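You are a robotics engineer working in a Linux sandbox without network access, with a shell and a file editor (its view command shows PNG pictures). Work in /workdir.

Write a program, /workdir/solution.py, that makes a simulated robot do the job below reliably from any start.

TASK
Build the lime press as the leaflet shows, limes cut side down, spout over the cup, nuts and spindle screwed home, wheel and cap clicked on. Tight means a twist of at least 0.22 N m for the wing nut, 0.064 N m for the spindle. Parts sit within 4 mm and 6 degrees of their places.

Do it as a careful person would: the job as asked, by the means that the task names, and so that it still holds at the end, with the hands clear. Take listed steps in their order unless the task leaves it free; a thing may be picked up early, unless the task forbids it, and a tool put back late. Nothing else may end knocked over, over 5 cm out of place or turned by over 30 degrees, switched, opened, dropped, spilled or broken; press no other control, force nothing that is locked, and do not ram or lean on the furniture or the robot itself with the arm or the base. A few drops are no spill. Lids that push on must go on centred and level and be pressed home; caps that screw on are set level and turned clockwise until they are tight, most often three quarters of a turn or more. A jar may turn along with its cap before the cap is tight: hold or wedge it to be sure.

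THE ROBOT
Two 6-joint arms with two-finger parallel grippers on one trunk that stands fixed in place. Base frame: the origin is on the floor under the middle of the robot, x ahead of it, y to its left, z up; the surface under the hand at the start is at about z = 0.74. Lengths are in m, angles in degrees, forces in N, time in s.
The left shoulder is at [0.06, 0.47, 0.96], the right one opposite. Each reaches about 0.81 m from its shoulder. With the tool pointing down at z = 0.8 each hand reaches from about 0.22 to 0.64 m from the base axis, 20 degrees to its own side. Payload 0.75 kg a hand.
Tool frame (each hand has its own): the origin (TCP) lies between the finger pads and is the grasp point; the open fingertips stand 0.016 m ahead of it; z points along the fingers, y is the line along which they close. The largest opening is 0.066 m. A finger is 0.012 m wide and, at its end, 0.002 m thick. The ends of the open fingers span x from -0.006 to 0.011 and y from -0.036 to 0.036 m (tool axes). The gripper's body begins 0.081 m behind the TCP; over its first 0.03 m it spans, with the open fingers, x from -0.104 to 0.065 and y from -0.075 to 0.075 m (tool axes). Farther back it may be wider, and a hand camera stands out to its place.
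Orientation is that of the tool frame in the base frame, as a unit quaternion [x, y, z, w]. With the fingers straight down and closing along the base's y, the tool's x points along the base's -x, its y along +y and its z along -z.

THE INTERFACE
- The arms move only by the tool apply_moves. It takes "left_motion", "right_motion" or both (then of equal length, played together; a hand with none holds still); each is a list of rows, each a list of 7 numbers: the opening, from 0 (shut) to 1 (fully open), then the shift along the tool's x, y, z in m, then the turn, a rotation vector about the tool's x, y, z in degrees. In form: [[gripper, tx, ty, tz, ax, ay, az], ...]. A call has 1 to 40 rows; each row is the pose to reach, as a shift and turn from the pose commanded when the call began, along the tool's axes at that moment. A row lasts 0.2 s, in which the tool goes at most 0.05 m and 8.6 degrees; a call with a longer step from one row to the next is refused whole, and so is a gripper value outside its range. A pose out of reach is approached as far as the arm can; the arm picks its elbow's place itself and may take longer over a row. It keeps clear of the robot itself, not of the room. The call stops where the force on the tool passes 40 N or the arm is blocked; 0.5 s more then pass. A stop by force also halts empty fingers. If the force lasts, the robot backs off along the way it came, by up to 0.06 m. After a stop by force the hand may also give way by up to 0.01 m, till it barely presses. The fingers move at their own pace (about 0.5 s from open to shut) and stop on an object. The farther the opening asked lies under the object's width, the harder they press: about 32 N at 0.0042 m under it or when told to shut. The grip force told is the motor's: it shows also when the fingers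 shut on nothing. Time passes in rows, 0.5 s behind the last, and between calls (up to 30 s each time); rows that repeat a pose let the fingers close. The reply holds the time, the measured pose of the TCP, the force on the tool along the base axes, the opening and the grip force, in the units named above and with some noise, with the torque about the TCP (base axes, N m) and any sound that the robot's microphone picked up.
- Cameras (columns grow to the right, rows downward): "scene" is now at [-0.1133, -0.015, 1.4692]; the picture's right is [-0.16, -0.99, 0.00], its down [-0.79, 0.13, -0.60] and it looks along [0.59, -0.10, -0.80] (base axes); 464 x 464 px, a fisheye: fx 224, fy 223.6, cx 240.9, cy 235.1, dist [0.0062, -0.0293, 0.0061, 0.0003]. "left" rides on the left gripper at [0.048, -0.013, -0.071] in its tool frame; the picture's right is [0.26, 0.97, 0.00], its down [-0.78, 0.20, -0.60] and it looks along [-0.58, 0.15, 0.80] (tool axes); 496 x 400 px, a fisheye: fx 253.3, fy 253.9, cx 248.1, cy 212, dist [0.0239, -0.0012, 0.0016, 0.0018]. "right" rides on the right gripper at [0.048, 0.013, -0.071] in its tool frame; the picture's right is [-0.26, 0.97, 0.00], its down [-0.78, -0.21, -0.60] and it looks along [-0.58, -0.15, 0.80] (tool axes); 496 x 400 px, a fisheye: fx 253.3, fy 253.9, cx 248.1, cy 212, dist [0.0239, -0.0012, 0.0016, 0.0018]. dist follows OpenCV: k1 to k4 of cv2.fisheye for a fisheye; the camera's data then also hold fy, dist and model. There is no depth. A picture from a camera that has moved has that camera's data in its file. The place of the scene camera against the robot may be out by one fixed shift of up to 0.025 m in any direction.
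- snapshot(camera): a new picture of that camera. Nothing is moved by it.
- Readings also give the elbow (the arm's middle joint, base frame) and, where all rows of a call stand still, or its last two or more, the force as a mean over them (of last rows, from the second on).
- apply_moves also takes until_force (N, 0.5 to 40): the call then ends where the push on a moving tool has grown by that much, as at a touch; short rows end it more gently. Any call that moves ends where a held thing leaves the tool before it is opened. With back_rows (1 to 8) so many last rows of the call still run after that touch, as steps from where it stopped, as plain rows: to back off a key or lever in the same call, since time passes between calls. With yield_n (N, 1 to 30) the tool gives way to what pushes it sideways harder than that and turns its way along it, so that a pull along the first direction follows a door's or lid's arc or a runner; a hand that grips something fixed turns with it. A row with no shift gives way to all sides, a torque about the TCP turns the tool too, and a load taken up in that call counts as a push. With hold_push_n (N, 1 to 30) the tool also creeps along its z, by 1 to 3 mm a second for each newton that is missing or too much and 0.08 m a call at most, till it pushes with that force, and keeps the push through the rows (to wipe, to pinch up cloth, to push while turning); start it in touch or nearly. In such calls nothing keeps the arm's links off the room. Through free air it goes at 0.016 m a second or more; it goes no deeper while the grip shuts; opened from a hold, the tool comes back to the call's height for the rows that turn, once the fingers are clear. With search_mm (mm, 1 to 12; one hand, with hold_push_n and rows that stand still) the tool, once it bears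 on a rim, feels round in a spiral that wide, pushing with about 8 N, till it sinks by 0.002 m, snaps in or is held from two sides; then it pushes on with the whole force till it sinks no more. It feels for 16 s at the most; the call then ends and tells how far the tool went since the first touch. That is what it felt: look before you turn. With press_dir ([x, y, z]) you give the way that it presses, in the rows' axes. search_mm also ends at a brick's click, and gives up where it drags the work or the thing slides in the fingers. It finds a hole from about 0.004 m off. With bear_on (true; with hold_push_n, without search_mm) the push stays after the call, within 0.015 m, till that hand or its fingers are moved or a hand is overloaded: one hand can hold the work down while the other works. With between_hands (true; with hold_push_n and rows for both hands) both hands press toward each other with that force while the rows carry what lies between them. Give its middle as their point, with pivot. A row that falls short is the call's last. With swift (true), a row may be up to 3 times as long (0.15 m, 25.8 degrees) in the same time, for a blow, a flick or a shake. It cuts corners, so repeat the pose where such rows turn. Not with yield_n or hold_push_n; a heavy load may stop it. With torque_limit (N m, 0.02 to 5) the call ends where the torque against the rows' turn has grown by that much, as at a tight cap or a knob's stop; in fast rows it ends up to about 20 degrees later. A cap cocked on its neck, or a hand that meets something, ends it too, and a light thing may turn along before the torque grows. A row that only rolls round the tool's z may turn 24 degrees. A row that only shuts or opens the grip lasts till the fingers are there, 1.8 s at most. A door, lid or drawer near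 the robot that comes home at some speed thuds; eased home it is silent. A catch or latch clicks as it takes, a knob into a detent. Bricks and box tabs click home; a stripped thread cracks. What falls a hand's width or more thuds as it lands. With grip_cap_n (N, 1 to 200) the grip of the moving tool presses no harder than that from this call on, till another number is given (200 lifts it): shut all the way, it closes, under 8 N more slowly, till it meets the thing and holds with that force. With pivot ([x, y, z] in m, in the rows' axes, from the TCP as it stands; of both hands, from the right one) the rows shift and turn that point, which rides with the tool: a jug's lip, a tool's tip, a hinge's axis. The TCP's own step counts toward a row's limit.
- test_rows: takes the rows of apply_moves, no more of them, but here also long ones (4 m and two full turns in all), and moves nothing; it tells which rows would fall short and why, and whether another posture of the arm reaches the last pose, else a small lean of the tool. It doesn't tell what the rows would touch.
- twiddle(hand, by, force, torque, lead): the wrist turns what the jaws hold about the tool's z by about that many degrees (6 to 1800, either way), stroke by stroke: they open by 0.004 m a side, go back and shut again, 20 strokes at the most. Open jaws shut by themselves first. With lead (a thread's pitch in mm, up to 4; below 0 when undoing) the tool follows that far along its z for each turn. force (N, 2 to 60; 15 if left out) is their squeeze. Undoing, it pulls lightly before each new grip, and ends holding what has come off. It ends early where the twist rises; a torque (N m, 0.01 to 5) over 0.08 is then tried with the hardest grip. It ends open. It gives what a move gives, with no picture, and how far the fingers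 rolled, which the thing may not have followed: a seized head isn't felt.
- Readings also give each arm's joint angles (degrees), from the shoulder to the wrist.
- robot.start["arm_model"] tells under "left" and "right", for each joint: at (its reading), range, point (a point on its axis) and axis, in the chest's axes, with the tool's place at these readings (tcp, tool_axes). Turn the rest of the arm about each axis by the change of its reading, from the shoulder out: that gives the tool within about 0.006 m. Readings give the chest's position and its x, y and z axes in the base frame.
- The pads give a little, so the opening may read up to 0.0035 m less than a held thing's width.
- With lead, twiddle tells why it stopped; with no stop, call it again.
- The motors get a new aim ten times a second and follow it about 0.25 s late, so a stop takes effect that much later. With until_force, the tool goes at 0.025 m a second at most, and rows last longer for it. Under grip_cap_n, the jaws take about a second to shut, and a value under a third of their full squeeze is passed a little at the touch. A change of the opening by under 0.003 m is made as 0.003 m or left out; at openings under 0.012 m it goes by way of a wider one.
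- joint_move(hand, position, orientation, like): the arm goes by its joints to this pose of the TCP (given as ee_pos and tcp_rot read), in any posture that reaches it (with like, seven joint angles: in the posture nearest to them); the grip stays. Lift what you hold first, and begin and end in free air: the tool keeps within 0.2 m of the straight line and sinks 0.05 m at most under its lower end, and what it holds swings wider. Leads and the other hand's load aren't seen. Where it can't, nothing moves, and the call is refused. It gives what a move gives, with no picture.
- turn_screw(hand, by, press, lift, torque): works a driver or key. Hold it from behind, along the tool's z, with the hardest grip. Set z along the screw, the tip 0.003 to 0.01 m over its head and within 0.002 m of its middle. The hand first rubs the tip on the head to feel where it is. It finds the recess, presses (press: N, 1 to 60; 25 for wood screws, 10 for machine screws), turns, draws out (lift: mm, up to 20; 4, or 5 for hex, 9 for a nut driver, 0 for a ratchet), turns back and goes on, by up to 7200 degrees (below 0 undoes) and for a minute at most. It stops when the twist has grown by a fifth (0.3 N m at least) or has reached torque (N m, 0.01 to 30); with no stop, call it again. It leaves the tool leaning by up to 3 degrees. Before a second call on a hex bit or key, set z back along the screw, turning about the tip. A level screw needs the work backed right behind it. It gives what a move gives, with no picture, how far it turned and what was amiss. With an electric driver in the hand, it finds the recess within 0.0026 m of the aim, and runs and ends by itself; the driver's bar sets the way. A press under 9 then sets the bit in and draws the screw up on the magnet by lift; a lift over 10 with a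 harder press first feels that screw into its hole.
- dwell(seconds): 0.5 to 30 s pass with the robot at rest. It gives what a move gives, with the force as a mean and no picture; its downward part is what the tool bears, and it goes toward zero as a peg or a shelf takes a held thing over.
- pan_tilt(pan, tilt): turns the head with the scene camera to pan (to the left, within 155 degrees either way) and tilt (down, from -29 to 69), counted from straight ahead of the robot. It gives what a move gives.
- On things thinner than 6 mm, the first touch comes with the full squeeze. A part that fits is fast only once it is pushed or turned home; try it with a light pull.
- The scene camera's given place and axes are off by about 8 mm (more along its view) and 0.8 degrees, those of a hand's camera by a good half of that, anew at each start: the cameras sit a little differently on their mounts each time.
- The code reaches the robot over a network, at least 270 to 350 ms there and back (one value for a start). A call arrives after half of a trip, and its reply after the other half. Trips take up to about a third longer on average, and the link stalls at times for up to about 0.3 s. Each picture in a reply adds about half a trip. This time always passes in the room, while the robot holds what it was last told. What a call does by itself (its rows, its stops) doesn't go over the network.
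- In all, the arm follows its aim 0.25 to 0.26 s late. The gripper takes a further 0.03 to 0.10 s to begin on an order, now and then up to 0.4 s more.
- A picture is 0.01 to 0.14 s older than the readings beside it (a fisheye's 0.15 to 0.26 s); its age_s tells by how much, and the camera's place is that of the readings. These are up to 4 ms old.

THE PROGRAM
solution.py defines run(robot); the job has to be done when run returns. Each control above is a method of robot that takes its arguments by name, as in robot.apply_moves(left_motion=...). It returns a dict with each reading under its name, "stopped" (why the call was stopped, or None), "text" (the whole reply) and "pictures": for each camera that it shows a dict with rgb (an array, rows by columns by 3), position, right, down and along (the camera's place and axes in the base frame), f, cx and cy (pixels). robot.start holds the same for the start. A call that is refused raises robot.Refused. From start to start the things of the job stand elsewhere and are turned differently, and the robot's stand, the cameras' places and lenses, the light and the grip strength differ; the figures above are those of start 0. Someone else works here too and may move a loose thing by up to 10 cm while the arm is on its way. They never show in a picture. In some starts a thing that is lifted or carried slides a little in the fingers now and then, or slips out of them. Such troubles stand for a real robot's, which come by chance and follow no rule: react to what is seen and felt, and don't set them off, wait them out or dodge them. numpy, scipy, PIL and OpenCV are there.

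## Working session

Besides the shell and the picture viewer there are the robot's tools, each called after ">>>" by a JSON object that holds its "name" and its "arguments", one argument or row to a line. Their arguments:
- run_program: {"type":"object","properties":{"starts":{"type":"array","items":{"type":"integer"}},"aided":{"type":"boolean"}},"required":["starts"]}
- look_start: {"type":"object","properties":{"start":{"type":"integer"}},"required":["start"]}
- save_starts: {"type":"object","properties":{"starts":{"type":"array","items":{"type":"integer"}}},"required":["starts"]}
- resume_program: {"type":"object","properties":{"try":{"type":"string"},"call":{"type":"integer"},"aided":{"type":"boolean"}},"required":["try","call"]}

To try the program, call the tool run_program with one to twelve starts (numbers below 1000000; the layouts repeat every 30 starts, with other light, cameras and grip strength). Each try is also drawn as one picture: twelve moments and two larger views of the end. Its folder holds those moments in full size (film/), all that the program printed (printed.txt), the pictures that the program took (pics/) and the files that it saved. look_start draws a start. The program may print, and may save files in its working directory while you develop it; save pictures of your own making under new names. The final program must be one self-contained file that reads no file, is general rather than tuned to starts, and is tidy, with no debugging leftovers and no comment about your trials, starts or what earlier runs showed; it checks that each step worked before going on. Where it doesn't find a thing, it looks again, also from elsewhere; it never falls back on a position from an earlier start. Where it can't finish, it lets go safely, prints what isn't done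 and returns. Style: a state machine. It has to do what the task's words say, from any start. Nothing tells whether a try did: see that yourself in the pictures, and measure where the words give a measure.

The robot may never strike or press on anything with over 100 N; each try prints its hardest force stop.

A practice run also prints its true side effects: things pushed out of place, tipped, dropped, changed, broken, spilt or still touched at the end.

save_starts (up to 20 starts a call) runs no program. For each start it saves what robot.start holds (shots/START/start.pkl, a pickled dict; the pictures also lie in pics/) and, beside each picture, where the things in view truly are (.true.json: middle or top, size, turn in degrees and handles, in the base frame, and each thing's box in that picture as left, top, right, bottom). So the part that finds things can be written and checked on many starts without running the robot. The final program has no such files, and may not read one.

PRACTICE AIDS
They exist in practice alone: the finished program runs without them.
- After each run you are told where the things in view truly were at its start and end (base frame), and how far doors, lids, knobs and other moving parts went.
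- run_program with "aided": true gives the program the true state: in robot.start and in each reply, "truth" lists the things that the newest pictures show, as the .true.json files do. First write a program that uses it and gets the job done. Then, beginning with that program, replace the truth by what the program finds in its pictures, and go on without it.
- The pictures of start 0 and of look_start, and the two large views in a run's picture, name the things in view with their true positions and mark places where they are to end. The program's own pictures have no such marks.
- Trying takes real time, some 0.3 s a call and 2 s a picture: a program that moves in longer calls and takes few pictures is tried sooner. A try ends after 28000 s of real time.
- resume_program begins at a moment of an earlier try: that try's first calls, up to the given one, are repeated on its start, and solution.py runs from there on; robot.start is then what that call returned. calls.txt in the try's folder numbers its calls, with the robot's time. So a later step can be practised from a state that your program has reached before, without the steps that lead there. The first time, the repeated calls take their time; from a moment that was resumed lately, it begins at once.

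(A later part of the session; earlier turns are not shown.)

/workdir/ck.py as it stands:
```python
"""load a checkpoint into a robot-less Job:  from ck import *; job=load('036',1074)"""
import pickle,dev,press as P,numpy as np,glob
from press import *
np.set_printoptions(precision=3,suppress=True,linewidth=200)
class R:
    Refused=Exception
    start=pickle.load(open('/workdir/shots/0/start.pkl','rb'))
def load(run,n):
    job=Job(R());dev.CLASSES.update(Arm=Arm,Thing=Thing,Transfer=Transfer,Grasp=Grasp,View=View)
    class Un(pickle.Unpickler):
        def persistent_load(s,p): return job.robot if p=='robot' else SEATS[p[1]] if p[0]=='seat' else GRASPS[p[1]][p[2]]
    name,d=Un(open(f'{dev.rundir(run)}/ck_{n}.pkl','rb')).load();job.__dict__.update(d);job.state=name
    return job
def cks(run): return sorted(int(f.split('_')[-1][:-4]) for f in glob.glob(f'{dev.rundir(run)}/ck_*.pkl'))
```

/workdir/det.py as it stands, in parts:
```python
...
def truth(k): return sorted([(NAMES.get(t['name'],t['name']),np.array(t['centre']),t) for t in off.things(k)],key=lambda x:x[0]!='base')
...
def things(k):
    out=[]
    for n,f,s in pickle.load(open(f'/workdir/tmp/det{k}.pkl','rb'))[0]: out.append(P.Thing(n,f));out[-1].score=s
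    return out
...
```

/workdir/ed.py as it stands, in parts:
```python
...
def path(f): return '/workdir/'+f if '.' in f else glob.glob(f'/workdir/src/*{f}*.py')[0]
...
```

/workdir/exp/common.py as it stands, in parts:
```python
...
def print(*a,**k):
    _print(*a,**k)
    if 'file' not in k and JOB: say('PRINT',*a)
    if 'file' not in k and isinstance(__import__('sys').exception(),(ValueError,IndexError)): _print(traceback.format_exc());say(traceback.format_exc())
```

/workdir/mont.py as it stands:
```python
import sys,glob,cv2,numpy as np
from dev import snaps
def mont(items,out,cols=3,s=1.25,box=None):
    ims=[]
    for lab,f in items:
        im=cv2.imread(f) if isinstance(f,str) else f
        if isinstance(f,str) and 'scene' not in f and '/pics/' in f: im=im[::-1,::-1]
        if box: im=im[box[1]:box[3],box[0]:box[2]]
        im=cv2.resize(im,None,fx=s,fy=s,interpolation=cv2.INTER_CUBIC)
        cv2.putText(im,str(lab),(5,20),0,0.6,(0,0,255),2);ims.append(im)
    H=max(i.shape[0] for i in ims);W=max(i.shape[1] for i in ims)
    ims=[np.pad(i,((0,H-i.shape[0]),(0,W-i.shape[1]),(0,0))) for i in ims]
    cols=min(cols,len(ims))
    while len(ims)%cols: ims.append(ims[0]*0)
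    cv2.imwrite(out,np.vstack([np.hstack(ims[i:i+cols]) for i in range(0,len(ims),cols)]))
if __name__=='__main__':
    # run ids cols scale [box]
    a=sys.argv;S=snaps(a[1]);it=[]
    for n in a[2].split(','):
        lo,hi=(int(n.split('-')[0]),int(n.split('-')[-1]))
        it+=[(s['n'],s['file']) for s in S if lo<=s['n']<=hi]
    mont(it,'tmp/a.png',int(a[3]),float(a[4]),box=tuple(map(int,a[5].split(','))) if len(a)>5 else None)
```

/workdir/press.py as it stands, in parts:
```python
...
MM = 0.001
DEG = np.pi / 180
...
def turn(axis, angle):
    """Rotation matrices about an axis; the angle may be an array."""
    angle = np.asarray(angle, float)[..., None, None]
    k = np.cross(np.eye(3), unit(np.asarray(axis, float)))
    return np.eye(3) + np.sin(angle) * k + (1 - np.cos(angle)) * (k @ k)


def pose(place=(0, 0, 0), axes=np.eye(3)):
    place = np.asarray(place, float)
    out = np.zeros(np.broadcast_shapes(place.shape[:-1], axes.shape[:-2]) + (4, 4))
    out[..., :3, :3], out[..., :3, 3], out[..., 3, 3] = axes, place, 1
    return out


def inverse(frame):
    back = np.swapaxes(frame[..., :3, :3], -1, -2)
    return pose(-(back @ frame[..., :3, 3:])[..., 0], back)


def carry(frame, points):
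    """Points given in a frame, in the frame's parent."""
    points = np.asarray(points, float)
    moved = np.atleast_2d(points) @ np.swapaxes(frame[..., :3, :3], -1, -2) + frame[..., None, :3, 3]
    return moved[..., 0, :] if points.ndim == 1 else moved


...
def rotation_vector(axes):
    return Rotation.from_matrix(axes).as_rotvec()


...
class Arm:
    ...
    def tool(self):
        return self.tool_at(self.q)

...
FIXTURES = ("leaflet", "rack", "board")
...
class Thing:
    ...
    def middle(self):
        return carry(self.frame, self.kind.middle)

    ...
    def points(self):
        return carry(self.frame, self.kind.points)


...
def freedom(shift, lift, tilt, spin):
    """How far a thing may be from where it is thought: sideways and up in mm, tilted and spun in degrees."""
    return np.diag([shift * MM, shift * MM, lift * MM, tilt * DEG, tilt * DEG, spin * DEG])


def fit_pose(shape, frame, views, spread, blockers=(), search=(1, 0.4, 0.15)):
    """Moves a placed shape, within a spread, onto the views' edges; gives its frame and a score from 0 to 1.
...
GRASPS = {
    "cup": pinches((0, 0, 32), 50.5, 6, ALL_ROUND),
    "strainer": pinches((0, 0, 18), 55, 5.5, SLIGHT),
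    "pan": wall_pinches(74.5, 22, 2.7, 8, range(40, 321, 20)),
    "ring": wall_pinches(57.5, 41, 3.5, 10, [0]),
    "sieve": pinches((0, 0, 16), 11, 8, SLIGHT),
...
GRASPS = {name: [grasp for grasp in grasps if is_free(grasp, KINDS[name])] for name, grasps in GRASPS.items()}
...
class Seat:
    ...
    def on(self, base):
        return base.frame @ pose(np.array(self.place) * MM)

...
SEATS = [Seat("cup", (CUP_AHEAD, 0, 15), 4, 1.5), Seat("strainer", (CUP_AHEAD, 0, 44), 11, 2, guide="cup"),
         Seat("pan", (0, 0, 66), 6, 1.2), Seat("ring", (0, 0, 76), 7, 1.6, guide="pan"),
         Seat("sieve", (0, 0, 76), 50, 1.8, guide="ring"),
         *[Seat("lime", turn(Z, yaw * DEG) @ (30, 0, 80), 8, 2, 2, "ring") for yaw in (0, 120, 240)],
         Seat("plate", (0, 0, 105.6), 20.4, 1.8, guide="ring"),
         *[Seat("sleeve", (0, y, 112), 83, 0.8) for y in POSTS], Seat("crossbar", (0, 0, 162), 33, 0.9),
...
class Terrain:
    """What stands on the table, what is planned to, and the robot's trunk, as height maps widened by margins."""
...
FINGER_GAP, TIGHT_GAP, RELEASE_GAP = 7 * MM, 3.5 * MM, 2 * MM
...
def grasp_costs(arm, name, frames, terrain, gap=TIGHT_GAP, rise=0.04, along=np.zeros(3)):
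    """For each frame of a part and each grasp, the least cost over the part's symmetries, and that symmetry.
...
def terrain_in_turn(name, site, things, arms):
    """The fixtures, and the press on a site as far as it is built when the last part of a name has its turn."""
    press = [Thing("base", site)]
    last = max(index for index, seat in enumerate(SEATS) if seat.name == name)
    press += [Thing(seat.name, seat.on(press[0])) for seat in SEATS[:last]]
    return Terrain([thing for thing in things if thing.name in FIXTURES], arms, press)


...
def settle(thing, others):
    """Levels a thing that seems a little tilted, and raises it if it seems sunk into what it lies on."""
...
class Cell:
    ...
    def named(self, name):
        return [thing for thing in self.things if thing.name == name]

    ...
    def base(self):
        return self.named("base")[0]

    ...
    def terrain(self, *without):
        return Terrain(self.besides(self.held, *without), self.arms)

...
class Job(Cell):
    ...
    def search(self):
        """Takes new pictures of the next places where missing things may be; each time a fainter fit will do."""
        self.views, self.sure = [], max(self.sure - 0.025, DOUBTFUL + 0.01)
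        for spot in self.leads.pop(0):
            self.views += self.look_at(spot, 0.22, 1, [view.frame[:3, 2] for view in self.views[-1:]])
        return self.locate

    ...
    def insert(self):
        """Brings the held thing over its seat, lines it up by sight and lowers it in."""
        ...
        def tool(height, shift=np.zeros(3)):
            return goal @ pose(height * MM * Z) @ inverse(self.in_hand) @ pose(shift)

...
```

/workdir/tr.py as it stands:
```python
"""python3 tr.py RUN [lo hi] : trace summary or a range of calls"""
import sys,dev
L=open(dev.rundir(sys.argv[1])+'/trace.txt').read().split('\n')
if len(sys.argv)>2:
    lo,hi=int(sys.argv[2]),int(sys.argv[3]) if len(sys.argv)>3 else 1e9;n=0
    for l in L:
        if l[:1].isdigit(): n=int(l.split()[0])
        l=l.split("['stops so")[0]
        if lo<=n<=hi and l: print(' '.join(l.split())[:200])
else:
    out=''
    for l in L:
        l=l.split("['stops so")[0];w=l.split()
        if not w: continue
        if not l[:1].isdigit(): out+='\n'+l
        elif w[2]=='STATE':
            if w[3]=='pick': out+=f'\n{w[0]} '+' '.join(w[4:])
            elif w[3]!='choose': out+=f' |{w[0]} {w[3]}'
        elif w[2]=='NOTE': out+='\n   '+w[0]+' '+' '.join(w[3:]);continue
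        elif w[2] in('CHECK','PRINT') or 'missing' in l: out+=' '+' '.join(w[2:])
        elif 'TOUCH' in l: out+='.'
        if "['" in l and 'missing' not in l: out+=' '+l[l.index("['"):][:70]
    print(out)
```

```bash
cd /workdir && python3 mont.py 042.40 471,476,481,483,509,511,582,584 4 0.8; python3 tr.py 042.40 570 585 | cut -c1-200;  python3 tr.py 042.40 394 440 | grep -E "CHECK|TOUCH|STATE" | cut -c1-200
```

```text
570 1258s/1189 l 4 [446.7 188.7 964.8] err [-1. -0.7 4.3] [ 0.6 -0. 0.2] F [ 1.9 -0.9 -7.2] op29.6
570 1258s/1189 STATE insert left crossbar seat w30 lean0
571 1260s/1190 l 5 [419.7 205.5 984.8] err [-3.3 -0.5 4.6] [0.6 0.1 0.3] F [ 8.5 -7.6 -2. ] op29.6
572 1260s/1192 fit HELD crossbar [572] 0.58 [ 0.2 0.2 -0.8] [-0.1 0. -0. ] 0.1s
572 1260s/1192 fit base [572] 0.43 [-0.5 0.6 -0.9] [0. 0. 0.1] 0.1s
573 1264s/1193 l 6 [445.5 189.4 965.9] err [ 0.6 -1.2 0.5] [ 0.2 0. -0. ] F [0.4 0.3 0.3] op29.6
574 1264s/1195 fit HELD crossbar [574] 0.59 [ 0.2 0.3 -0.8] [0.1 0. 0. ] 0.1s
574 1264s/1195 fit base [572, 574] 0.50 [ 0.1 -0.1 -0. ] [-0. 0. 0.] 0.1s
575 1266s/1196 l 2 [445.5 189.6 962.5] err [ 0.5 -0.1 1.9] [ 0.1 -0. -0.1] F [ 0.5 -1.3 -0.1] op29.6
576 1267s/1197 l 1 [445.5 189.6 959.5] err [ 0.4 -0.2 -0.8] [ 0.2 -0. 0. ] F [ 1.1 -0.3 -1.3] op29.6
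577 1269s/1198 l 5 TOUCH [445.5 189.6 951. ] err [-0.7 0. 0.2] [ 0.4 0. -0.1] F [-0.1 0.3 0.1] op29.6
578 1269s/1199 fit HELD crossbar [578] 0.60 [ 0.2 0.3 -0.8] [-0. 0.1 -0. ] 0.1s
579 1272s/1201 l 6 TOUCH [445.7 189.6 923. ] err [-0.6 -0.1 -1.5] [-0.1 0. -0.2] F [ 0.6 -0.7 -0.1] op29.6
580 1274s/1202 l open 37.0 -> 36.6 sq0 moved [ 0.4 -0.5 1.2]
581 1276s/1203 l 6 [445. 189.7 981.3] err [-0.9 0.5 -3.1] [-0.4 0.2 -0. ] F [ 1. -0.5 -4.6] op36.6
581 1276s/1203 STATE check left crossbar seat w30 lean0
582 1278s/1203 l open 66.0 -> 65.9 sq0 moved [-0.5 0.1 -0.6]
584 1281s/1205 l 5 [418.9 203.4 990. ] err [ 0.4 -0.9 -1.3] [-0.3 -0. -0.1] F [ 8.1 -6.8 2. ] op65.9
585 1281s/1206 fit base [583, 585] 0.50 [ 0.3 -0. 0.1] [-0. 0. -0.] 0.2s
585 1281s/1207 fit crossbar [583, 585] 0.58 [-0.4 0.9 2.3] [0.5 0. 0.1] 0.2s
585 1281s/1207 CHECK crossbar [-0.8 0.4 -2.3] [ 0. -0.5 -0.1] True
585 1281s/1207 STATE choose
585 1281s/1207 STATE pick right washer stage w21 lean0
394 911s/945 CHECK sleeve [-0.1 -0.2 -0. ] [-0.3 0.2 0. ] True
394 911s/945 STATE choose
394 911s/952 STATE pick right sleeve stage w18 lean0
402 935s/962 r 2 TOUCH [ 317.6 -216.2 795.3] err [1.5 0.2 1.5] [0. 0.5 0.1] F [ 0.2 -1.4 2.8] op31.8
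404 938s/964 STATE put_down right sleeve stage w18 lean0
408 947s/970 r 4 TOUCH [252.2 -64. 783.6] err [-0.2 -0.4 -2.4] [ 0. -0.1 0.1] F [-3.6 -8. 5.4] op17.0
411 952s/973 STATE choose
411 952s/983 STATE pick left sleeve seat w18 lean10
419 981s/995 l 2 TOUCH [252.2 -68.9 785.6] err [-0.2 0.4 -0.3] [ 0.1 0.1 -0. ] F [ 0.2 -0.2 2.4] op31.8
421 984s/997 STATE insert left sleeve seat w18 lean10
432 1004s/1010 l 5 TOUCH [399.1 109.3 976.1] err [-0.6 0.8 0.3] [ 0. 0.2 -0. ] F [0.6 0. 2.7] op17.0
434 1009s/1015 l 16 TOUCH [399.5 109.5 898.1] err [-0.1 0.8 -0.6] [ 0. 0.1 -0.2] F [ 1.1 -0.4 5. ] op17.0
436 1014s/1018 STATE check left sleeve seat w18 lean10
440 1019s/1022 CHECK sleeve [-0. -0.3 -0.1] [-0.2 0. -0. ] True
440 1019s/1022 STATE choose
440 1019s/1023 STATE pick right crossbar stage w30 lean0
```

View /workdir/tmp/a.png

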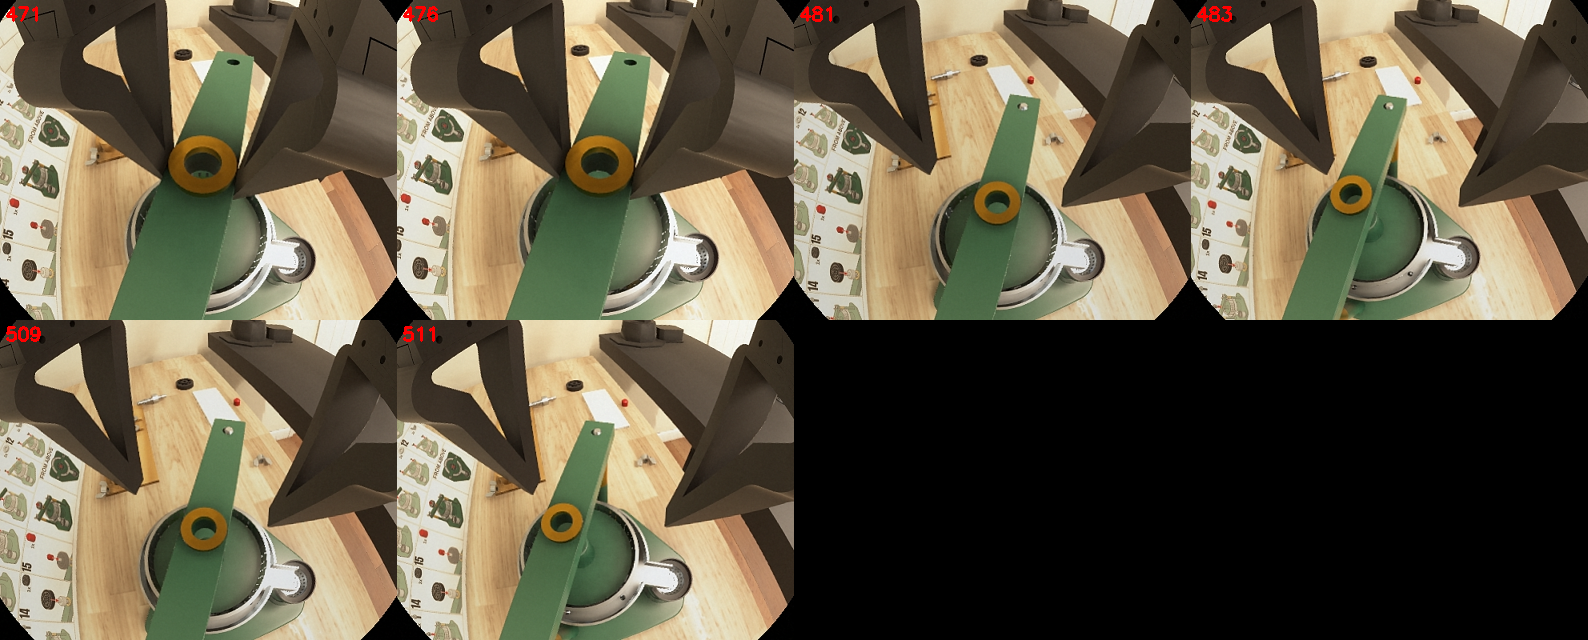

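```bash
cd /workdir && cat > /tmp/t8.py <<'E'
import sys,glob,re; sys.path.insert(0,'/workdir')
import collections
for f in sorted(glob.glob('runs/0[34]*_start*/trace.txt')):
    L=open(f).read().split('\n');cur=None;out=[]
    for i,l in enumerate(L):
        m=re.search(r'STATE (\w+) (\w+) (\w+)',l)
        if 'STATE' in l:
            if cur and cur[0]=='insert' and last:
                e=re.search(r'err \[([^\]]*)\]',last).group(1).split();F=re.search(r'F \[([^\]]*)\]',last).group(1).split()
                if cur[1] not in('nut','spindle','wheel','cap') and (float(e[2])<-3.5 or cur[1]=='crossbar'): out.append(f"{last.split()[0]}:{cur[1]} {e[2]} F{F[2]}")
            cur=(m.group(1),m.group(3)) if m else None;last=None
        elif 'TOUCH' in l: last=l
    if out: print(f.split('/')[1],' | '.join(out))
E
python3 /tmp/t8.py
cat > /tmp/t9.py <<'E'
import sys; sys.path.insert(0,'/workdir')
from ck import *
import off
for n,ids in ((483,(481,483)),(511,(509,511)),(535,(533,535)),(561,(559,561))):
    job=load('042.40',n)
    _,views=off.load('042.40',job.arms,ids[0],ids[1])
    bar=job.named('crossbar')[0];seat=[s for s in SEATS if s.name=='crossbar'][0];goal=seat.on(job.base)
    best=[]
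    for z in (0,6,12,18,24):
        for t in (-6,-3,0,3,6):
            fr,sc=fit_pose(bar.kind,goal@pose(z*MM*Z,turn(X,t*DEG)),views,freedom(2,4,3,1))
            best.append((sc,fr))
    sc,fr=max(best,key=lambda p:p[0]);o=inverse(goal)@fr
    print(n,round(sc,2),o[:3,3]*1e3,rotation_vector(o[:3,:3])/DEG,'ends',carry(o,np.array([(0,-.0938,0),(0,.0938,0)]))*1e3)
E
python3 /tmp/t9.py
```

```text
031_start47 557:crossbar -0.7 F5.5
032_start55 535:crossbar -1.4 F1.8
033_start46 572:crossbar -1.4 F9.4
034_start50 637:crossbar -1.5 F7.7
035_start58 532:crossbar -1.4 F6.8
036_start59 528:crossbar -0.6 F3.8 | 574:washer -5.8 F9.4
037_start89 563:crossbar -1.6 F2.1
038_start38 560:crossbar -16.3 F21.3 | 586:crossbar -1.1 F6.7
042_start31 574:crossbar 0. F4.2
042_start32 229:cup -4.1 F18.5 | 677:crossbar -0.2 F0.8
042_start34 576:crossbar -0.4 F6.6
042_start35 532:crossbar -0.5 F8.8
042_start36 597:crossbar -0.8 F1.3
042_start37 552:crossbar 0.5 F1.
042_start39 537:crossbar -0.6 F2.5
042_start40 477:crossbar -15.1 F21.1 | 505:crossbar -15.2 F20.5 | 529:crossbar -14.8 F20.1 | 555:crossbar -15. F18.9 | 579:crossbar -1.5 F-0.1
042_start41 617:crossbar -0.7 F3.4
483 0.59 [-1.271  0.159 14.177] [-0.162 -0.628 -0.022] ends [[ -1.31  -93.641  14.441]
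 [ -1.233  93.958  13.913]]
511 0.6 [-1.314  0.08  13.972] [-0.16  -0.881  0.057] ends [[ -1.223 -93.72   14.235]
 [ -1.405  93.879  13.709]]
535 0.6 [-1.311  0.096 14.021] [-0.432 -0.549  0.061] ends [[ -1.215 -93.701  14.729]
 [ -1.407  93.893  13.313]]
561 0.59 [-1.597  0.511 14.056] [-0.223 -0.933 -0.135] ends [[ -1.821 -93.288  14.419]
 [ -1.373  94.31   13.692]]
```

```bash
cd /workdir && cat > /tmp/t7.py <<'E'
import sys; sys.path.insert(0,'/workdir')
from ck import *
for n in (42,59,667):
    job=load('042.40',n)
    nut=job.named('nut')[1];print(n,job.state,nut.middle*1e3,nut.points[:,2].min())
    for lab,terr in (('now',job.terrain(nut)),('later',terrain_in_turn('nut',job.base.frame,job.things,job.arms))):
        for arm in job.arms:
            for ov in (0,.002,.004,.006):
                c,t=grasp_costs(arm,'nut',nut.frame[None],terr,TIGHT_GAP-ov)
                print(' ',lab,arm.side,ov,[(i,round(GRASPS['nut'][i].width*1e3),round(float(v),1)) for i,v in enumerate(c[0]) if np.isfinite(v)])
E
python3 /tmp/t7.py; python3 tr.py 042.40 667 700 | cut -c1-200 | grep -v " l [0-9]\| r [0-9]"
```

```text
42 drag [594.641  -2.168 757.761] 0.7494017912521562
  now left 0 []
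  now left 0.002 []
  now left 0.004 []
  now left 0.006 []
  now right 0 []
  now right 0.002 []
  now right 0.004 []
  now right 0.006 []
  later left 0 []
  later left 0.002 []
  later left 0.004 []
  later left 0.006 []
  later right 0 []
  later right 0.002 []
  later right 0.004 []
  later right 0.006 []
59 pick [594.641  -2.168 757.761] 0.7494017731149483
  now left 0 []
  now left 0.002 []
  now left 0.004 []
  now left 0.006 []
  now right 0 []
  now right 0.002 []
  now right 0.004 []
  now right 0.006 []
  later left 0 []
  later left 0.002 []
  later left 0.004 []
  later left 0.006 []
  later right 0 []
  later right 0.002 []
  later right 0.004 []
  later right 0.006 []
667 check [594.641  -2.168 757.761] 0.7494017731149483
  now left 0 []
  now left 0.002 []
  now left 0.004 []
  now left 0.006 []
  now right 0 []
  now right 0.002 []
  now right 0.004 []
  now right 0.006 []
  later left 0 []
  later left 0.002 []
  later left 0.004 []
  later left 0.006 []
  later right 0 []
  later right 0.002 []
  later right 0.004 []
  later right 0.006 []
667 1461s/1330 STATE check left washer seat w21 lean10
668 1463s/1330 l open 66.0 -> 65.9 sq0 moved [-0. 0.1 -0.4]
671 1466s/1334 fit base [669, 671] 0.48 [0.3 0.2 0.3] [0.1 0. 0.1] 0.2s
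671 1466s/1334 fit washer [669, 671] 0.56 [ 0.1 -0.6 0.2] [ 0.2 -0. -0. ] 0.1s
671 1466s/1334 CHECK washer [-0.1 -0.6 -0.2] [-0.2 -0. -0. ] True
671 1466s/1334 STATE choose
671 1466s/1338 PRINT choose: the nut can't be brought to its place as it seems to lie
671 1466s/1338 STATE recover
672 1472s/1340 STATE choose
672 1472s/1340 STATE search
677 1489s/1351 STATE locate
677 1489s/1351 [('spindle', np.float64(0.32))] missing []
677 1489s/1351 STATE choose
677 1489s/1354 PRINT choose: the nut can't be brought to its place as it seems to lie
677 1489s/1354 STATE recover
678 1496s/1357 STATE choose
678 1496s/1357 STATE search
684 1521s/1370 STATE locate
684 1521s/1371 [('spindle', np.float64(0.32))] missing []
684 1521s/1371 STATE choose
684 1521s/1374 PRINT choose: the nut can't be brought to its place as it seems to lie
684 1521s/1374 STATE recover
685 1527s/1377 STATE choose
685 1527s/1377 STATE search
691 1553s/1386 STATE locate
691 1553s/1387 [('spindle', np.float64(0.32))] missing []
691 1553s/1387 STATE choose
691 1553s/1394 PRINT choose: the nut can't be brought to its place as it seems to lie
691 1553s/1394 STATE recover
692 1558s/1395 STATE choose
692 1558s/1395 STATE search
698 1584s/1407 STATE locate
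698 1584s/1407 [('spindle', np.float64(0.32))] missing []
698 1584s/1407 STATE choose
698 1584s/1410 PRINT choose: the nut can't be brought to its place as it seems to lie
698 1584s/1410 STATE recover
699 1590s/1412 STATE choose
699 1590s/1412 STATE search
```

```bash
cd /workdir && cat > /tmp/t7.py <<'E'
import sys; sys.path.insert(0,'/workdir')
from ck import *
import det
job=load('042.40',42)
nut=job.named('nut')[1]
def show(lab,nut,terr):
    for arm in job.arms:
        for ov in (0,.004):
            c,t=grasp_costs(arm,'nut',nut.frame[None],terr,TIGHT_GAP-ov)
            print(' ',lab,arm.side,ov,[(i,round(GRASPS['nut'][i].width*1e3),round(float(v),1)) for i,v in enumerate(c[0]) if np.isfinite(v)])
fx=[t for t in job.things if t.name in FIXTURES]
show('fixtures',nut,Terrain(fx,job.arms))
show('rack only',nut,Terrain(job.named('rack'),job.arms))
show('none',nut,Terrain([],job.arms))
T=det.things(10)
for t in T:
    if t.name in('nut','rack'): print(t.name,t.middle*1e3,t.frame[:3,2],t.frame[:3,1])
n2=max([t for t in T if t.name=='nut'],key=lambda t:t.middle[0]);settle(n2,T)
show('saved, all',n2,Terrain([t for t in T if t is not n2],job.arms))
for i,g in enumerate(GRASPS['nut']): print(i,round(g.width*1e3),g.tool[:3,2].round(2),g.tool[:3,1].round(2),g.cost,end=' | ')
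E
python3 /tmp/t7.py; python3 mont.py 042.40 675,677,682,684 4 0.8
```

```text
  fixtures left 0 []
  fixtures left 0.004 []
  fixtures right 0 []
  fixtures right 0.004 []
  rack only left 0 []
  rack only left 0.004 []
  rack only right 0 []
  rack only right 0.004 []
  none left 0 [(26, 39, 6.0), (27, 39, 6.0), (31, 38, 7.3), (43, 38, 8.0)]
  none left 0.004 [(26, 39, 6.0), (27, 39, 6.0), (31, 38, 7.3), (43, 38, 8.0)]
  none right 0 [(50, 11, 9.7), (54, 11, 9.7)]
  none right 0.004 [(50, 11, 9.7), (54, 11, 9.7)]
rack [ 541.236 -135.775  759.952] [0.001 0.002 1.   ] [-0.023  1.    -0.002]
nut [ 200.137 -125.41   748.036] [-0.992 -0.034  0.122] [ 0.03  -0.999 -0.033]
nut [278.877  25.467 748.356] [0.121 0.991 0.048] [-0.992  0.123 -0.029]
  saved, all left 0 [(12, 39, 4.3), (14, 39, 1.9), (15, 39, 2.0), (16, 39, 3.1), (18, 39, 1.2), (19, 39, 1.4), (20, 39, 0.8), (21, 39, 1.2), (22, 39, 1.9), (23, 39, 1.7), (29, 38, 5.1), (33, 38, 9.6), (37, 38, 9.5), (40, 38, 7.0), (41, 38, 5.2), (44, 11, 1.9), (45, 11, 4.1), (46, 11, 2.1), (48, 11, 7.4), (52, 11, 7.3)]
  saved, all left 0.004 [(12, 39, 4.3), (14, 39, 1.9), (15, 39, 2.0), (16, 39, 3.1), (18, 39, 1.2), (19, 39, 1.4), (20, 39, 0.8), (21, 39, 1.2), (22, 39, 1.9), (23, 39, 1.7), (29, 38, 5.1), (33, 38, 9.6), (37, 38, 9.5), (40, 38, 7.0), (41, 38, 5.2), (44, 11, 1.9), (45, 11, 4.1), (46, 11, 2.1), (48, 11, 7.4), (52, 11, 7.3)]
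  saved, all right 0 [(20, 39, 3.1), (21, 39, 0.9), (22, 39, 2.0), (23, 39, 1.1), (24, 39, 5.0), (25, 39, 5.1), (34, 38, 5.2), (38, 38, 5.2), (44, 11, 1.9), (45, 11, 4.2), (46, 11, 2.0), (48, 11, 8.2), (52, 11, 8.0)]
  saved, all right 0.004 [(20, 39, 3.1), (21, 39, 0.9), (22, 39, 2.0), (23, 39, 1.1), (24, 39, 5.0), (25, 39, 5.1), (34, 38, 5.2), (38, 38, 5.2), (44, 11, 1.9), (45, 11, 4.2), (46, 11, 2.0), (48, 11, 8.2), (52, 11, 8.0)]
0 17 [ 0.  0. -1.] [-1.  0.  0.] 0.0 | 1 17 [-0.   -0.17 -0.98] [-1.  0.  0.] 0.0 | 2 17 [ 0.    0.17 -0.98] [-1.  0.  0.] 0.0 | 3 17 [-0.   -0.34 -0.94] [-1.  0.  0.] 0.0 | 4 17 [ 0.    0.34 -0.94] [-1.  0.  0.] 0.0 | 5 17 [-0.   -0.5  -0.87] [-1.  0.  0.] 0.0 | 6 17 [ 0.    0.5  -0.87] [-1.  0.  0.] 0.0 | 7 39 [ 0.  0. -1.] [0. 1. 0.] 0.0 | 8 39 [-0.26  0.   -0.97] [0. 1. 0.] 0.0 | 9 39 [ 0.26  0.   -0.97] [0. 1. 0.] 0.0 | 10 39 [-0.5   0.   -0.87] [0. 1. 0.] 0.0 | 11 39 [ 0.5   0.   -0.87] [0. 1. 0.] 0.0 | 12 39 [-0.64  0.   -0.77] [0. 1. 0.] 0.0 | 13 39 [ 0.64  0.   -0.77] [0. 1. 0.] 0.0 | 14 39 [-0.87  0.   -0.5 ] [0. 1. 0.] 0.0 | 15 39 [ 0.87  0.   -0.5 ] [0. 1. 0.] 0.0 | 16 39 [-0.77  0.   -0.64] [0. 1. 0.] 0.0 | 17 39 [ 0.77  0.   -0.64] [0. 1. 0.] 0.0 | 18 39 [-0.94  0.   -0.34] [0. 1. 0.] 0.0 | 19 39 [ 0.94  0.   -0.34] [0. 1. 0.] 0.0 | 20 39 [-1.  0. -0.] [0. 1. 0.] 0.0 | 21 39 [ 1.  0. -0.] [0. 1. 0.] 0.0 | 22 39 [-0.94  0.    0.34] [0. 1. 0.] 0.0 | 23 39 [0.94 0.   0.34] [0. 1. 0.] 0.0 | 24 39 [-0.77  0.    0.64] [0. 1. 0.] 0.0 | 25 39 [0.77 0.   0.64] [0. 1. 0.] 0.0 | 26 39 [-0.64  0.    0.77] [0. 1. 0.] 0.0 | 27 39 [0.64 0.   0.77] [0. 1. 0.] 0.0 | 28 38 [ 0.64  0.26 -0.72] [0.   0.94 0.34] 3 | 29 38 [ 0.82  0.2  -0.54] [0.   0.94 0.34] 3 | 30 38 [ 0.82 -0.2   0.54] [0.   0.94 0.34] 3 | 31 38 [ 0.64 -0.26  0.72] [0.   0.94 0.34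] 3 | 32 38 [-0.64  0.26 -0.72] [0.   0.94 0.34] 3 | 33 38 [-0.82  0.2  -0.54] [0.   0.94 0.34] 3 | 34 38 [-0.82 -0.2   0.54] [0.   0.94 0.34] 3 | 35 38 [-0.64 -0.26  0.72] [0.   0.94 0.34] 3 | 36 38 [ 0.64 -0.26 -0.72] [ 0.    0.94 -0.34] 3 | 37 38 [ 0.82 -0.2  -0.54] [ 0.    0.94 -0.34] 3 | 38 38 [0.82 0.2  0.54] [ 0.    0.94 -0.34] 3 | 39 38 [0.64 0.26 0.72] [ 0.    0.94 -0.34] 3 | 40 38 [-0.64 -0.26 -0.72] [ 0.    0.94 -0.34] 3 | 41 38 [-0.82 -0.2  -0.54] [ 0.    0.94 -0.34] 3 | 42 38 [-0.82  0.2   0.54] [ 0.    0.94 -0.34] 3 | 43 38 [-0.64  0.26  0.72] [ 0.    0.94 -0.34] 3 | 44 11 [-1.  0. -0.] [-0.  0.  1.] 1.0 | 45 11 [-0.94  0.34 -0.  ] [-0.  0.  1.] 1.0 | 46 11 [-1.  0. -0.] [ 0. -0. -1.] 1.0 | 47 11 [-0.94  0.34 -0.  ] [ 0. -0. -1.] 1.0 | 48 11 [-0.82 -0.57 -0.  ] [-0.  0.  1.] 3.75 | 49 11 [-0.82  0.57 -0.  ] [-0.  0.  1.] 3.75 | 50 11 [-0.64 -0.77  0.  ] [-0.  0.  1.] 3.75 | 51 11 [-0.64  0.77 -0.  ] [-0.  0.  1.] 3.75 | 52 11 [-0.82 -0.57 -0.  ] [ 0. -0. -1.] 3.75 | 53 11 [-0.82  0.57 -0.  ] [ 0. -0. -1.] 3.75 | 54 11 [-0.64 -0.77  0.  ] [ 0. -0. -1.] 3.75 | 55 11 [-0.64  0.77 -0.  ] [ 0. -0. -1.] 3.75 | 
```

View /workdir/tmp/a.png

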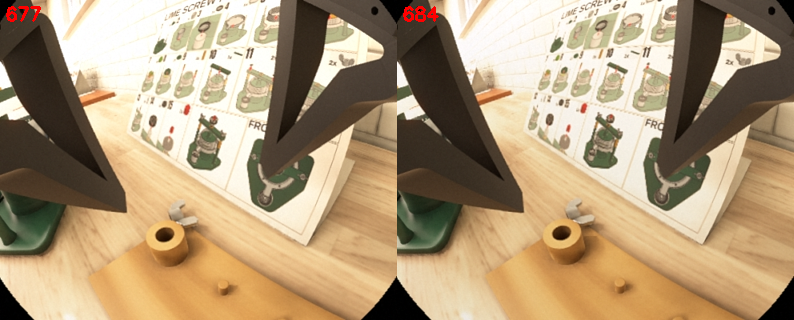

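```bash
cd /workdir && cat det.py | head -40; python3 - <<'E'
import json,glob,numpy as np
for k in range(30):
    d={}
    for f in glob.glob(f'shots/{k}/pics/*.true.json'):
        j=json.load(open(f))
        for t in (j if isinstance(j,list) else j.get('things',j.get('truth',[]))):
            d[t['name']]=t
    if k==10: print(list(d))
    out=[]
    for n,t in d.items():
        if 'nut' in n or 'spindle' in n or 'washer' in n:
            p=np.array(t.get('middle',t.get('top')));r=min(np.hypot(p[0]-.06,p[1]-s*.47) for s in(1,-1))
            out.append(f"{n[:9]} {p[0]:.3f},{p[1]:.3f},{p[2]:.3f} r{r:.2f}")
    print(k,' | '.join(sorted(out)))
E
```

```text
import off,press as P,numpy as np,sys,time,pickle
NAMES={'screw press base':'base','juice cup':'cup','pip strainer':'strainer','juice pan':'pan','slotted press ring':'ring','brass sieve':'sieve','lime half':'lime','press plate':'plate','brass sleeve':'sleeve','wing nut':'nut','hand wheel':'wheel','end cap':'cap'}
def truth(k): return sorted([(NAMES.get(t['name'],t['name']),np.array(t['centre']),t) for t in off.things(k)],key=lambda x:x[0]!='base')
ALL=[n for n in P.KINDS for _ in range(P.COUNTS.get(n,1))]
def mid(t): return P.carry(t.frame,(t.kind.corners.min(0)+t.kind.corners.max(0))/2)
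def things(k):
    out=[]
    for n,f,s in pickle.load(open(f'/workdir/tmp/det{k}.pkl','rb'))[0]: out.append(P.Thing(n,f));out[-1].score=s
    return out
if __name__=='__main__':
  for k in eval(sys.argv[1]):
    a,V=off.calibrated(off.survey_run(k));T=truth(k);t0=time.time();area=P.WORK_AREA.copy();area[0,0]=P.table_edge(V)-0.03
    known=P.find(ALL,V,[],area)
    T=[(nn,c+mid(known[0])-T[0][1],t) for nn,c,t in T]
    miss=[(nn,round(min([P.length(c-mid(th))*1e3 for th in known if th.name==nn]+[999]))) for nn,c,_ in T]
    print(k,f'{time.time()-t0:.0f}s','wrong',[m for m in miss if m[1]>12],'missing',[n for n in set(ALL) if ALL.count(n)>sum(t.name==n for t in known)],'weak',[(t.name,round(t.score,2)) for t in known if t.score<0.28],flush=True)
    pickle.dump(([(t.name,t.frame,t.score) for t in known],area[0,0]+0.03),open(f'tmp/det{k}.pkl','wb'))Traceback (most recent call last):
  File "<stdin>", line 12, in <module>
  File "<stdin>", line 12, in <genexpr>
IndexError: too many indices for array: array is 0-dimensional, but 1 were indexed
```

```bash
cd /workdir && python3 - <<'E'
import det,numpy as np
for k in range(30):
    out=[]
    for n,p,t in det.truth(k):
        r=min(np.hypot(p[0]-.06,p[1]-s*.47) for s in(1,-1))
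        if n in('nut','spindle') or r>0.62 and n!='base':
            out.append(f"{n} {p[0]*1e3:.0f},{p[1]*1e3:.0f},{p[2]*1e3:.0f} r{r:.2f}")
    D=[f"{t.middle[0]*1e3:.0f},{t.middle[1]*1e3:.0f}" for t in det.things(k) if t.name=='nut']
    print(k,' | '.join(sorted(out)),'  DET',D)
E
```

```text
0 nut 369,-455,748 r0.31 | sleeve 540,11,765 r0.66   DET ['507,-249', '372,-454']
1 nut 444,-332,748 r0.41 | sleeve 584,-33,765 r0.68   DET ['444,-331', '307,-260']
2 nut 342,-74,748 r0.49 | ring 683,475,765 r0.62   DET ['342,-79', '280,-107']
3 nut 680,-126,748 r0.71 | sleeve 571,24,765 r0.68   DET ['674,-128', '300,-203']
4 nut 304,-207,748 r0.36 | nut 447,-470,748 r0.39 | sleeve 637,-147,765 r0.66   DET ['303,-205', '447,-471']
5 nut 574,-355,756 r0.53   DET ['577,-356', '239,-292']
6 lime 600,-55,753 r0.68 | nut 621,-389,748 r0.57 | sleeve 587,62,765 r0.67   DET ['616,-385', '261,10']
7 nut 381,-494,748 r0.32 | ring 712,405,765 r0.66 | sleeve 624,-190,765 r0.63   DET ['517,-418', '370,-498']
8 nut 371,158,748 r0.44 | ring 689,554,765 r0.63 | sleeve 753,-372,765 r0.70   DET ['344,-259', '369,157']
9 nut 366,-183,748 r0.42 | sleeve 615,-120,765 r0.66   DET ['222,-139', '358,-182']
10 nut 594,-2,756 r0.71   DET ['200,-125', '279,25']
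11 nut 382,-414,748 r0.33 | sleeve 726,-233,765 r0.71   DET ['390,-410', '582,-28']
12 nut 603,-319,748 r0.56   DET ['604,-326', '235,-272']
13 lime 610,-52,753 r0.69 | nut 360,-430,748 r0.30   DET ['354,-432', '453,-179']
14 nut 300,-210,747 r0.35 | sleeve 732,-267,765 r0.70   DET ['485,-423', '291,-210']
15 nut 555,-161,756 r0.58 | sleeve 683,-275,765 r0.65   DET ['553,-162', '555,-397']
16 nut 342,-405,748 r0.29 | sleeve 621,-27,765 r0.71   DET ['578,36', '342,-398']
17 nut 287,-82,748 r0.45   DET ['290,-80', '439,-311']
18 nut 595,-320,748 r0.56   DET ['594,-326', '737,-382']
19 nut 203,-223,756 r0.29 | sleeve 641,-43,765 r0.72   DET ['298,-289', '205,-221']
20 nut 753,-320,748 r0.71 | ring 734,429,765 r0.68   DET ['748,-326', '353,-137']
21 nut 479,-414,748 r0.42   DET ['486,-408', '543,-108']
22 nut 380,-418,756 r0.32 | sleeve 659,-287,765 r0.63   DET ['600,-352', '373,-423']
23 nut 557,-477,748 r0.50   DET ['550,-484', '259,-188']
24 nut 542,-355,756 r0.50   DET ['537,-363', '698,-269']
25 nut 421,-517,748 r0.36 | ring 683,396,765 r0.63   DET ['418,-517', '477,-236']
26 nut 491,-496,748 r0.43 | pan 627,201,754 r0.63   DET ['477,-501', '504,-431']
27 nut 268,-5,748 r0.51 | ring 692,453,765 r0.63   DET ['551,-231', '265,-5']
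28 nut 747,-346,748 r0.70   DET ['742,-357', '579,-516']
29 nut 299,-212,756 r0.35 | sleeve 621,-182,765 r0.63   DET ['298,-213', '717,-355']
```

```bash
cd /workdir && cat /tmp/t5.py; timeout 200 python3 /tmp/t5.py | cut -c1-220 | tail -50; echo; cat /tmp/t6.py
```

```text
import sys; sys.path.insert(0,'/workdir')
import numpy as np, press as P, fitview as fv, off, re, glob, os
np.set_printoptions(precision=1,suppress=True)
rows=[]
for d in sorted(glob.glob('/workdir/runs/042*')+glob.glob('/workdir/runs/03[2-8]*')):
    run=os.path.basename(d);L=open(d+'/trace.txt').read().split('\n');F=fv.fits(run)
    for i,l in enumerate(L):
        w=l.split()
        if len(w)>7 and w[2]=='STATE' and w[3]=='pick' and w[5]=='nut' and w[7]=='w39':
            n=int(w[0]);j=i+1
            while j<len(L) and 'STATE' not in L[j]: j+=1
            seg=L[i:j];T=[s for s in seg if 'TOUCH' in s]
            if not T: continue
            m=int(T[0].split()[0])
            f=[f for f in F if f['name']=='nut' and n<f['views'][-1][0]<m][-1];fr=f['frame'];vt=f['views'][-1][2]
            lean=P.angle_between(vt[:3,2],-P.Z)/P.DEG
            side='cam_up' if vt[2,0]>0 else 'cam_dn'
            ax=vt[:3,:3].T@fr[:3,2]
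            nums=[float(x) for x in re.findall(r'-?\d+\.\d*',T[0].split('err')[1])]
            op=[s for s in seg if ' open ' in s][0].split('->')[1].split()[0]
            H=[s for s in L[j:j+6] if 'HELD' in s]
            roll=np.degrees(np.arcsin(np.abs(fr[2,:2]).min())) 
            rows.append((side,round(lean),f"{run[:3]}.{run[-2:]} {m} {w[4][0]} {w[8]} ax{ax[[0,2]]} roll{roll:.0f} z{P.carry(fr,np.array([0,0,.016]))[2]*1e3:.1f} s{f['score']:.2f} err{np.array(nums[:3])} op{op}",' '.join(H[0].split()[6:-1]) if H else 'FAIL'))
for r in sorted(rows):
    if r[1]>15: print(*r)
cam_dn 40 033.46 762 r lean50 ax[ 0.8 -0.6] roll3 z747.0 s0.28 err[-0.1 -0.2 -1. ] op38.1 0.29 [-1.2 0.2 -0.1] [ 0.5 1.8 -0.5]
cam_dn 40 035.58 630 r lean130 ax[-0.8  0.6] roll1 z753.5 s0.39 err[-5.3 -1.3 -3.2] op38.0 0.47 [-0.9 1.6 -0.2] [5.1 1.8 6.6]
cam_dn 40 035.58 647 r lean50 ax[ 0.8 -0.7] roll17 z745.6 s0.41 err[-3.9 -1.1 -5.5] op38.6 0.36 [-2. -0.1 -0.5] [ 0.6 -1. -0.4]
cam_dn 40 037.89 783 r lean50 ax[ 0.8 -0.6] roll0 z749.4 s0.23 err[-0.5  0.8 -0.1] op37.2 0.17 [-1. 0.1 -0.2] [0.3 0.3 0.3]
cam_dn 40 038.38 115 l lean50 ax[ 0.8 -0.6] roll0 z748.4 s0.38 err[ 0.2  0.7 -1.3] op38.5 0.44 [-0.5 -0.3 -0. ] [-0.4 -0.1 0.8]
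cam_dn 40 038.38 917 l lean50 ax[ 0.8 -0.6] roll0 z747.9 s0.26 err[ 0.2 -1.  -1. ] op37.6 0.46 [ 0.2 0.1 -1.7] [-9.4 1.5 9.2]
cam_dn 40 042.36 759 r lean50 ax[ 0.8 -0.6] roll5 z747.4 s0.24 err[-0.2  0.1 -0.8] op0.0 FAIL
cam_dn 40 042.39 684 r lean50 ax[ 0.8 -0.6] roll0 z748.3 s0.32 err[ 0.4 -0.2  0.3] op2.7 FAIL
cam_dn 40 042.41 717 r lean130 ax[-0.8  0.6] roll0 z750.0 s0.41 err[-0.3 -0.9 -0.7] op38.5 0.43 [ 0.3 0.3 -0.2] [0.3 0.6 0.1]
cam_dn 40 042.41 734 r lean50 ax[ 0.8 -0.6] roll0 z748.5 s0.25 err[-0.5  0.7  0.3] op0.0 FAIL
cam_dn 41 034.50 889 l lean50 ax[ 0.8 -0.6] roll0 z748.1 s0.27 err[-1.6 -1.7 -1.4] op37.7 0.31 [-3.2 0.7 1.6] [-0.1 17.7 -2. ]
cam_dn 43 042.31 692 r lean50 ax[ 0.8 -0.6] roll18 z756.1 s0.35 err[-0.   0.1 -0. ] op38.6 0.30 [-0.6 0.2 -0.2] [ 0. -0.6 1.1]
cam_dn 50 034.50 776 r lean40 ax[ 0.6 -0.8] roll0 z748.7 s0.45 err[ 0.5  0.3 -0.6] op38.4 0.24 [-0.7 0.4 -0.1] [ 0.1 -0.1 0.7]
cam_dn 50 036.59 666 r lean40 ax[ 0.6 -0.8] roll0 z755.8 s0.42 err[-0.  -0.8  0.1] op38.5 0.34 [-0. 0.4 -0. ] [ 0.1 0.8 -0.4]
cam_dn 50 036.59 792 r lean40 ax[ 0.6 -0.8] roll0 z748.3 s0.29 err[-0.7  1.  -0.2] op37.4 FAIL
cam_dn 50 037.89 671 r lean40 ax[ 0.6 -0.8] roll0 z756.3 s0.42 err[-0.  -0.2 -0.1] op38.5 0.35 [-0.4 0.3 0.1] [ 0.2 0.6 -0.4]
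cam_dn 50 042.31 825 r lean40 ax[ 0.6 -0.8] roll0 z747.7 s0.26 err[0.  0.2 0.2] op37.3 0.27 [-0.3 0.5 -0.1] [-0.1 0.7 0. ]
cam_dn 50 042.32 891 r lean40 ax[ 0.6 -0.8] roll17 z747.5 s0.46 err[-4.4  2.4 -4.2] op38.5 0.31 [-1.5 0.5 -0.3] [-0.3 0.1 0.6]
cam_dn 50 042.36 901 r lean40 ax[ 0.6 -0.8] roll17 z746.5 s0.42 err[-5.4  0.5 -4.6] op38.5 0.30 [-1.6 0.4 -0.4] [-0.3 -1.1 0. ]
cam_dn 50 042.41 807 r lean40 ax[ 0.6 -0.8] roll17 z748.4 s0.41 err[-4.8  1.7 -4.8] op38.4 0.41 [-1.9 1.1 -1.4] [-1.6 -0.7 -2.3]
cam_dn 50 042.41 921 r lean40 ax[ 0.6 -0.8] roll0 z748.4 s0.40 err[-0.1  1.1  0.1] op38.5 0.39 [-0.6 0.3 -0.2] [-0.2 -0. 0.7]
cam_up 20 042.35 637 r lean110 ax[0.9 0.5] roll0 z748.5 s0.33 err[ 1.1 -0.1  0.9] op38.4 0.38 [ 0.4 -0.1 0.2] [0.1 8.7 0.7]
cam_up 20 042.36 720 r lean110 ax[0.9 0.3] roll0 z748.8 s0.29 err[-0.7 -0.3  0.1] op38.5 0.35 [-0.8 -0.1 0.1] [ 0. 0.2 -0.1]
cam_up 20 042.41 784 r lean110 ax[0.9 0.3] roll0 z748.3 s0.32 err[ 0.7 -0.9  2. ] op37.6 0.44 [-1.2 0.2 -0.3] [-0.2 -0.1 -0.1]
cam_up 30 042.32 777 r lean60 ax[-0.9 -0.5] roll0 z748.5 s0.45 err[-0.2  0.5 -0.5] op38.5 0.45 [ 0.5 0.4 -1. ] [-1.3 2.1 0.9]
cam_up 30 042.39 803 r lean60 ax[-0.9 -0.5] roll6 z747.8 s0.38 err[ 1.2  0.2 -1.5] op38.2 0.48 [ 0.5 -0.1 0.4] [-0.2 -0.4 0.5]
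cam_up 40 033.46 852 r lean50 ax[-0.8 -0.6] roll0 z748.3 s0.37 err[-0.8  0.4 -0. ] op38.4 0.40 [ 0.1 -0. 0.6] [ 0.4 -0.8 -0.9]
cam_up 40 042.34 680 r lean50 ax[-0.8 -0.6] roll0 z748.6 s0.33 err[ 0.5 -0.9 -0.4] op38.5 0.51 [-0.1 0. 0.6] [-0.1 -0.8 0.3]
cam_up 40 042.35 678 r lean50 ax[-0.8 -0.6] roll1 z747.9 s0.26 err[ 0.3 -0.3  0.4] op2.8 FAIL
cam_up 40 042.36 746 r lean50 ax[-0.7 -0.6] roll0 z748.1 s0.29 err[-0.2  0.3 -1.1] op9.2 FAIL
cam_up 40 042.37 657 r lean50 ax[-0.8 -0.6] roll4 z756.3 s0.32 err[-0.1 -0.8 -0.4] op38.1 0.45 [-0.6 0.5 1.1] [-3.3 -7.1 -2.2]
cam_up 40 042.39 645 r lean50 ax[-0.9 -0.5] roll0 z748.2 s0.41 err[ 2.2  4.5 -5.5] op0.0 FAIL
cam_up 50 032.55 738 r lean40 ax[-0.6 -0.8] roll0 z748.6 s0.42 err[ 3.4  1.7 -3.5] op38.5 0.47 [-0.4 -0.3 1.7] [ 1. -1.3 -3.4]
cam_up 50 035.58 747 r lean40 ax[-0.6 -0.8] roll0 z749.9 s0.45 err[ 2.6  2.7 -3.5] op38.5 0.56 [ 0.2 -0.5 1.1] [ 1. -0.8 -2.6]
cam_up 50 042.31 806 r lean40 ax[-0.6 -0.8] roll10 z748.6 s0.41 err[ 3.8 -4.5 -4.9] op8.3 FAIL
cam_up 50 042.34 770 r lean40 ax[-0.6 -0.8] roll0 z748.1 s0.49 err[ 2.9 -1.9 -3. ] op38.5 0.46 [0.1 0.2 2.1] [-1. -1.9 2.9]
cam_up 50 042.35 657 r lean40 ax[-0.6 -0.8] roll0 z748.6 s0.22 err[ 4.8  2.  -2.5] op8.8 FAIL
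cam_up 50 042.36 736 r lean40 ax[-0.6 -0.8] roll0 z748.3 s0.26 err[ 2.6  3.1 -3. ] op9.0 FAIL
cam_up 50 042.37 759 r lean40 ax[-0.6 -0.8] roll0 z747.3 s0.44 err[ 3.9 -1.2 -1.9] op38.4 0.45 [-0.6 0.1 1.3] [ 0.1 -3. 1.4]
cam_up 50 042.39 781 r lean40 ax[-0.7 -0.8] roll4 z747.8 s0.42 err[ 3.7 -2.6 -5.3] op8.0 FAIL

import sys; sys.path.insert(0,'/workdir')
import numpy as np, press as P, fitview as fv, off
from dev import snaps
np.set_printoptions(precision=1,suppress=True)
ims=[]
for run,m in [('042.36',759),('042.39',684),('042.41',734),('042.35',678),('042.36',746),('036',792),('037',783),('038',917),('034',889),('042.31',825),('042.35',657),('042.36',736)]:
    f=[f for f in fv.fits(run) if f['name']=='nut' and f['views'][-1][0]<m][-1];S={s['n']:s for s in snaps(run)}
    V=[fv.view(run,r,S) for r in f['views']];k=P.KINDS['nut'];out=[]
    for roll in (-20,-10,0,10,20):
        fr,s=P.fit_pose(k,f['frame']@P.pose(axes=P.turn(P.Z,roll*P.DEG)),V,P.freedom(3,2.5,4,6))
        out.append((s,fr))
    print(run,m,round(f['score'],2),[f"{s:.2f}@{np.degrees(np.arcsin(fr[2,0])):.0f}" for s,fr in out])
    ims.append(off.overlay(V[0],[],P.carry(f['frame'],k.middle),0.06,size=250))
    ims.append(off.overlay(V[1],[],P.carry(f['frame'],k.middle),0.06,size=250))
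    ims.append(off.overlay(V[1],[(k,f['frame'])],P.carry(f['frame'],k.middle),0.06,size=250))
off.tile(ims[:18],6)
```

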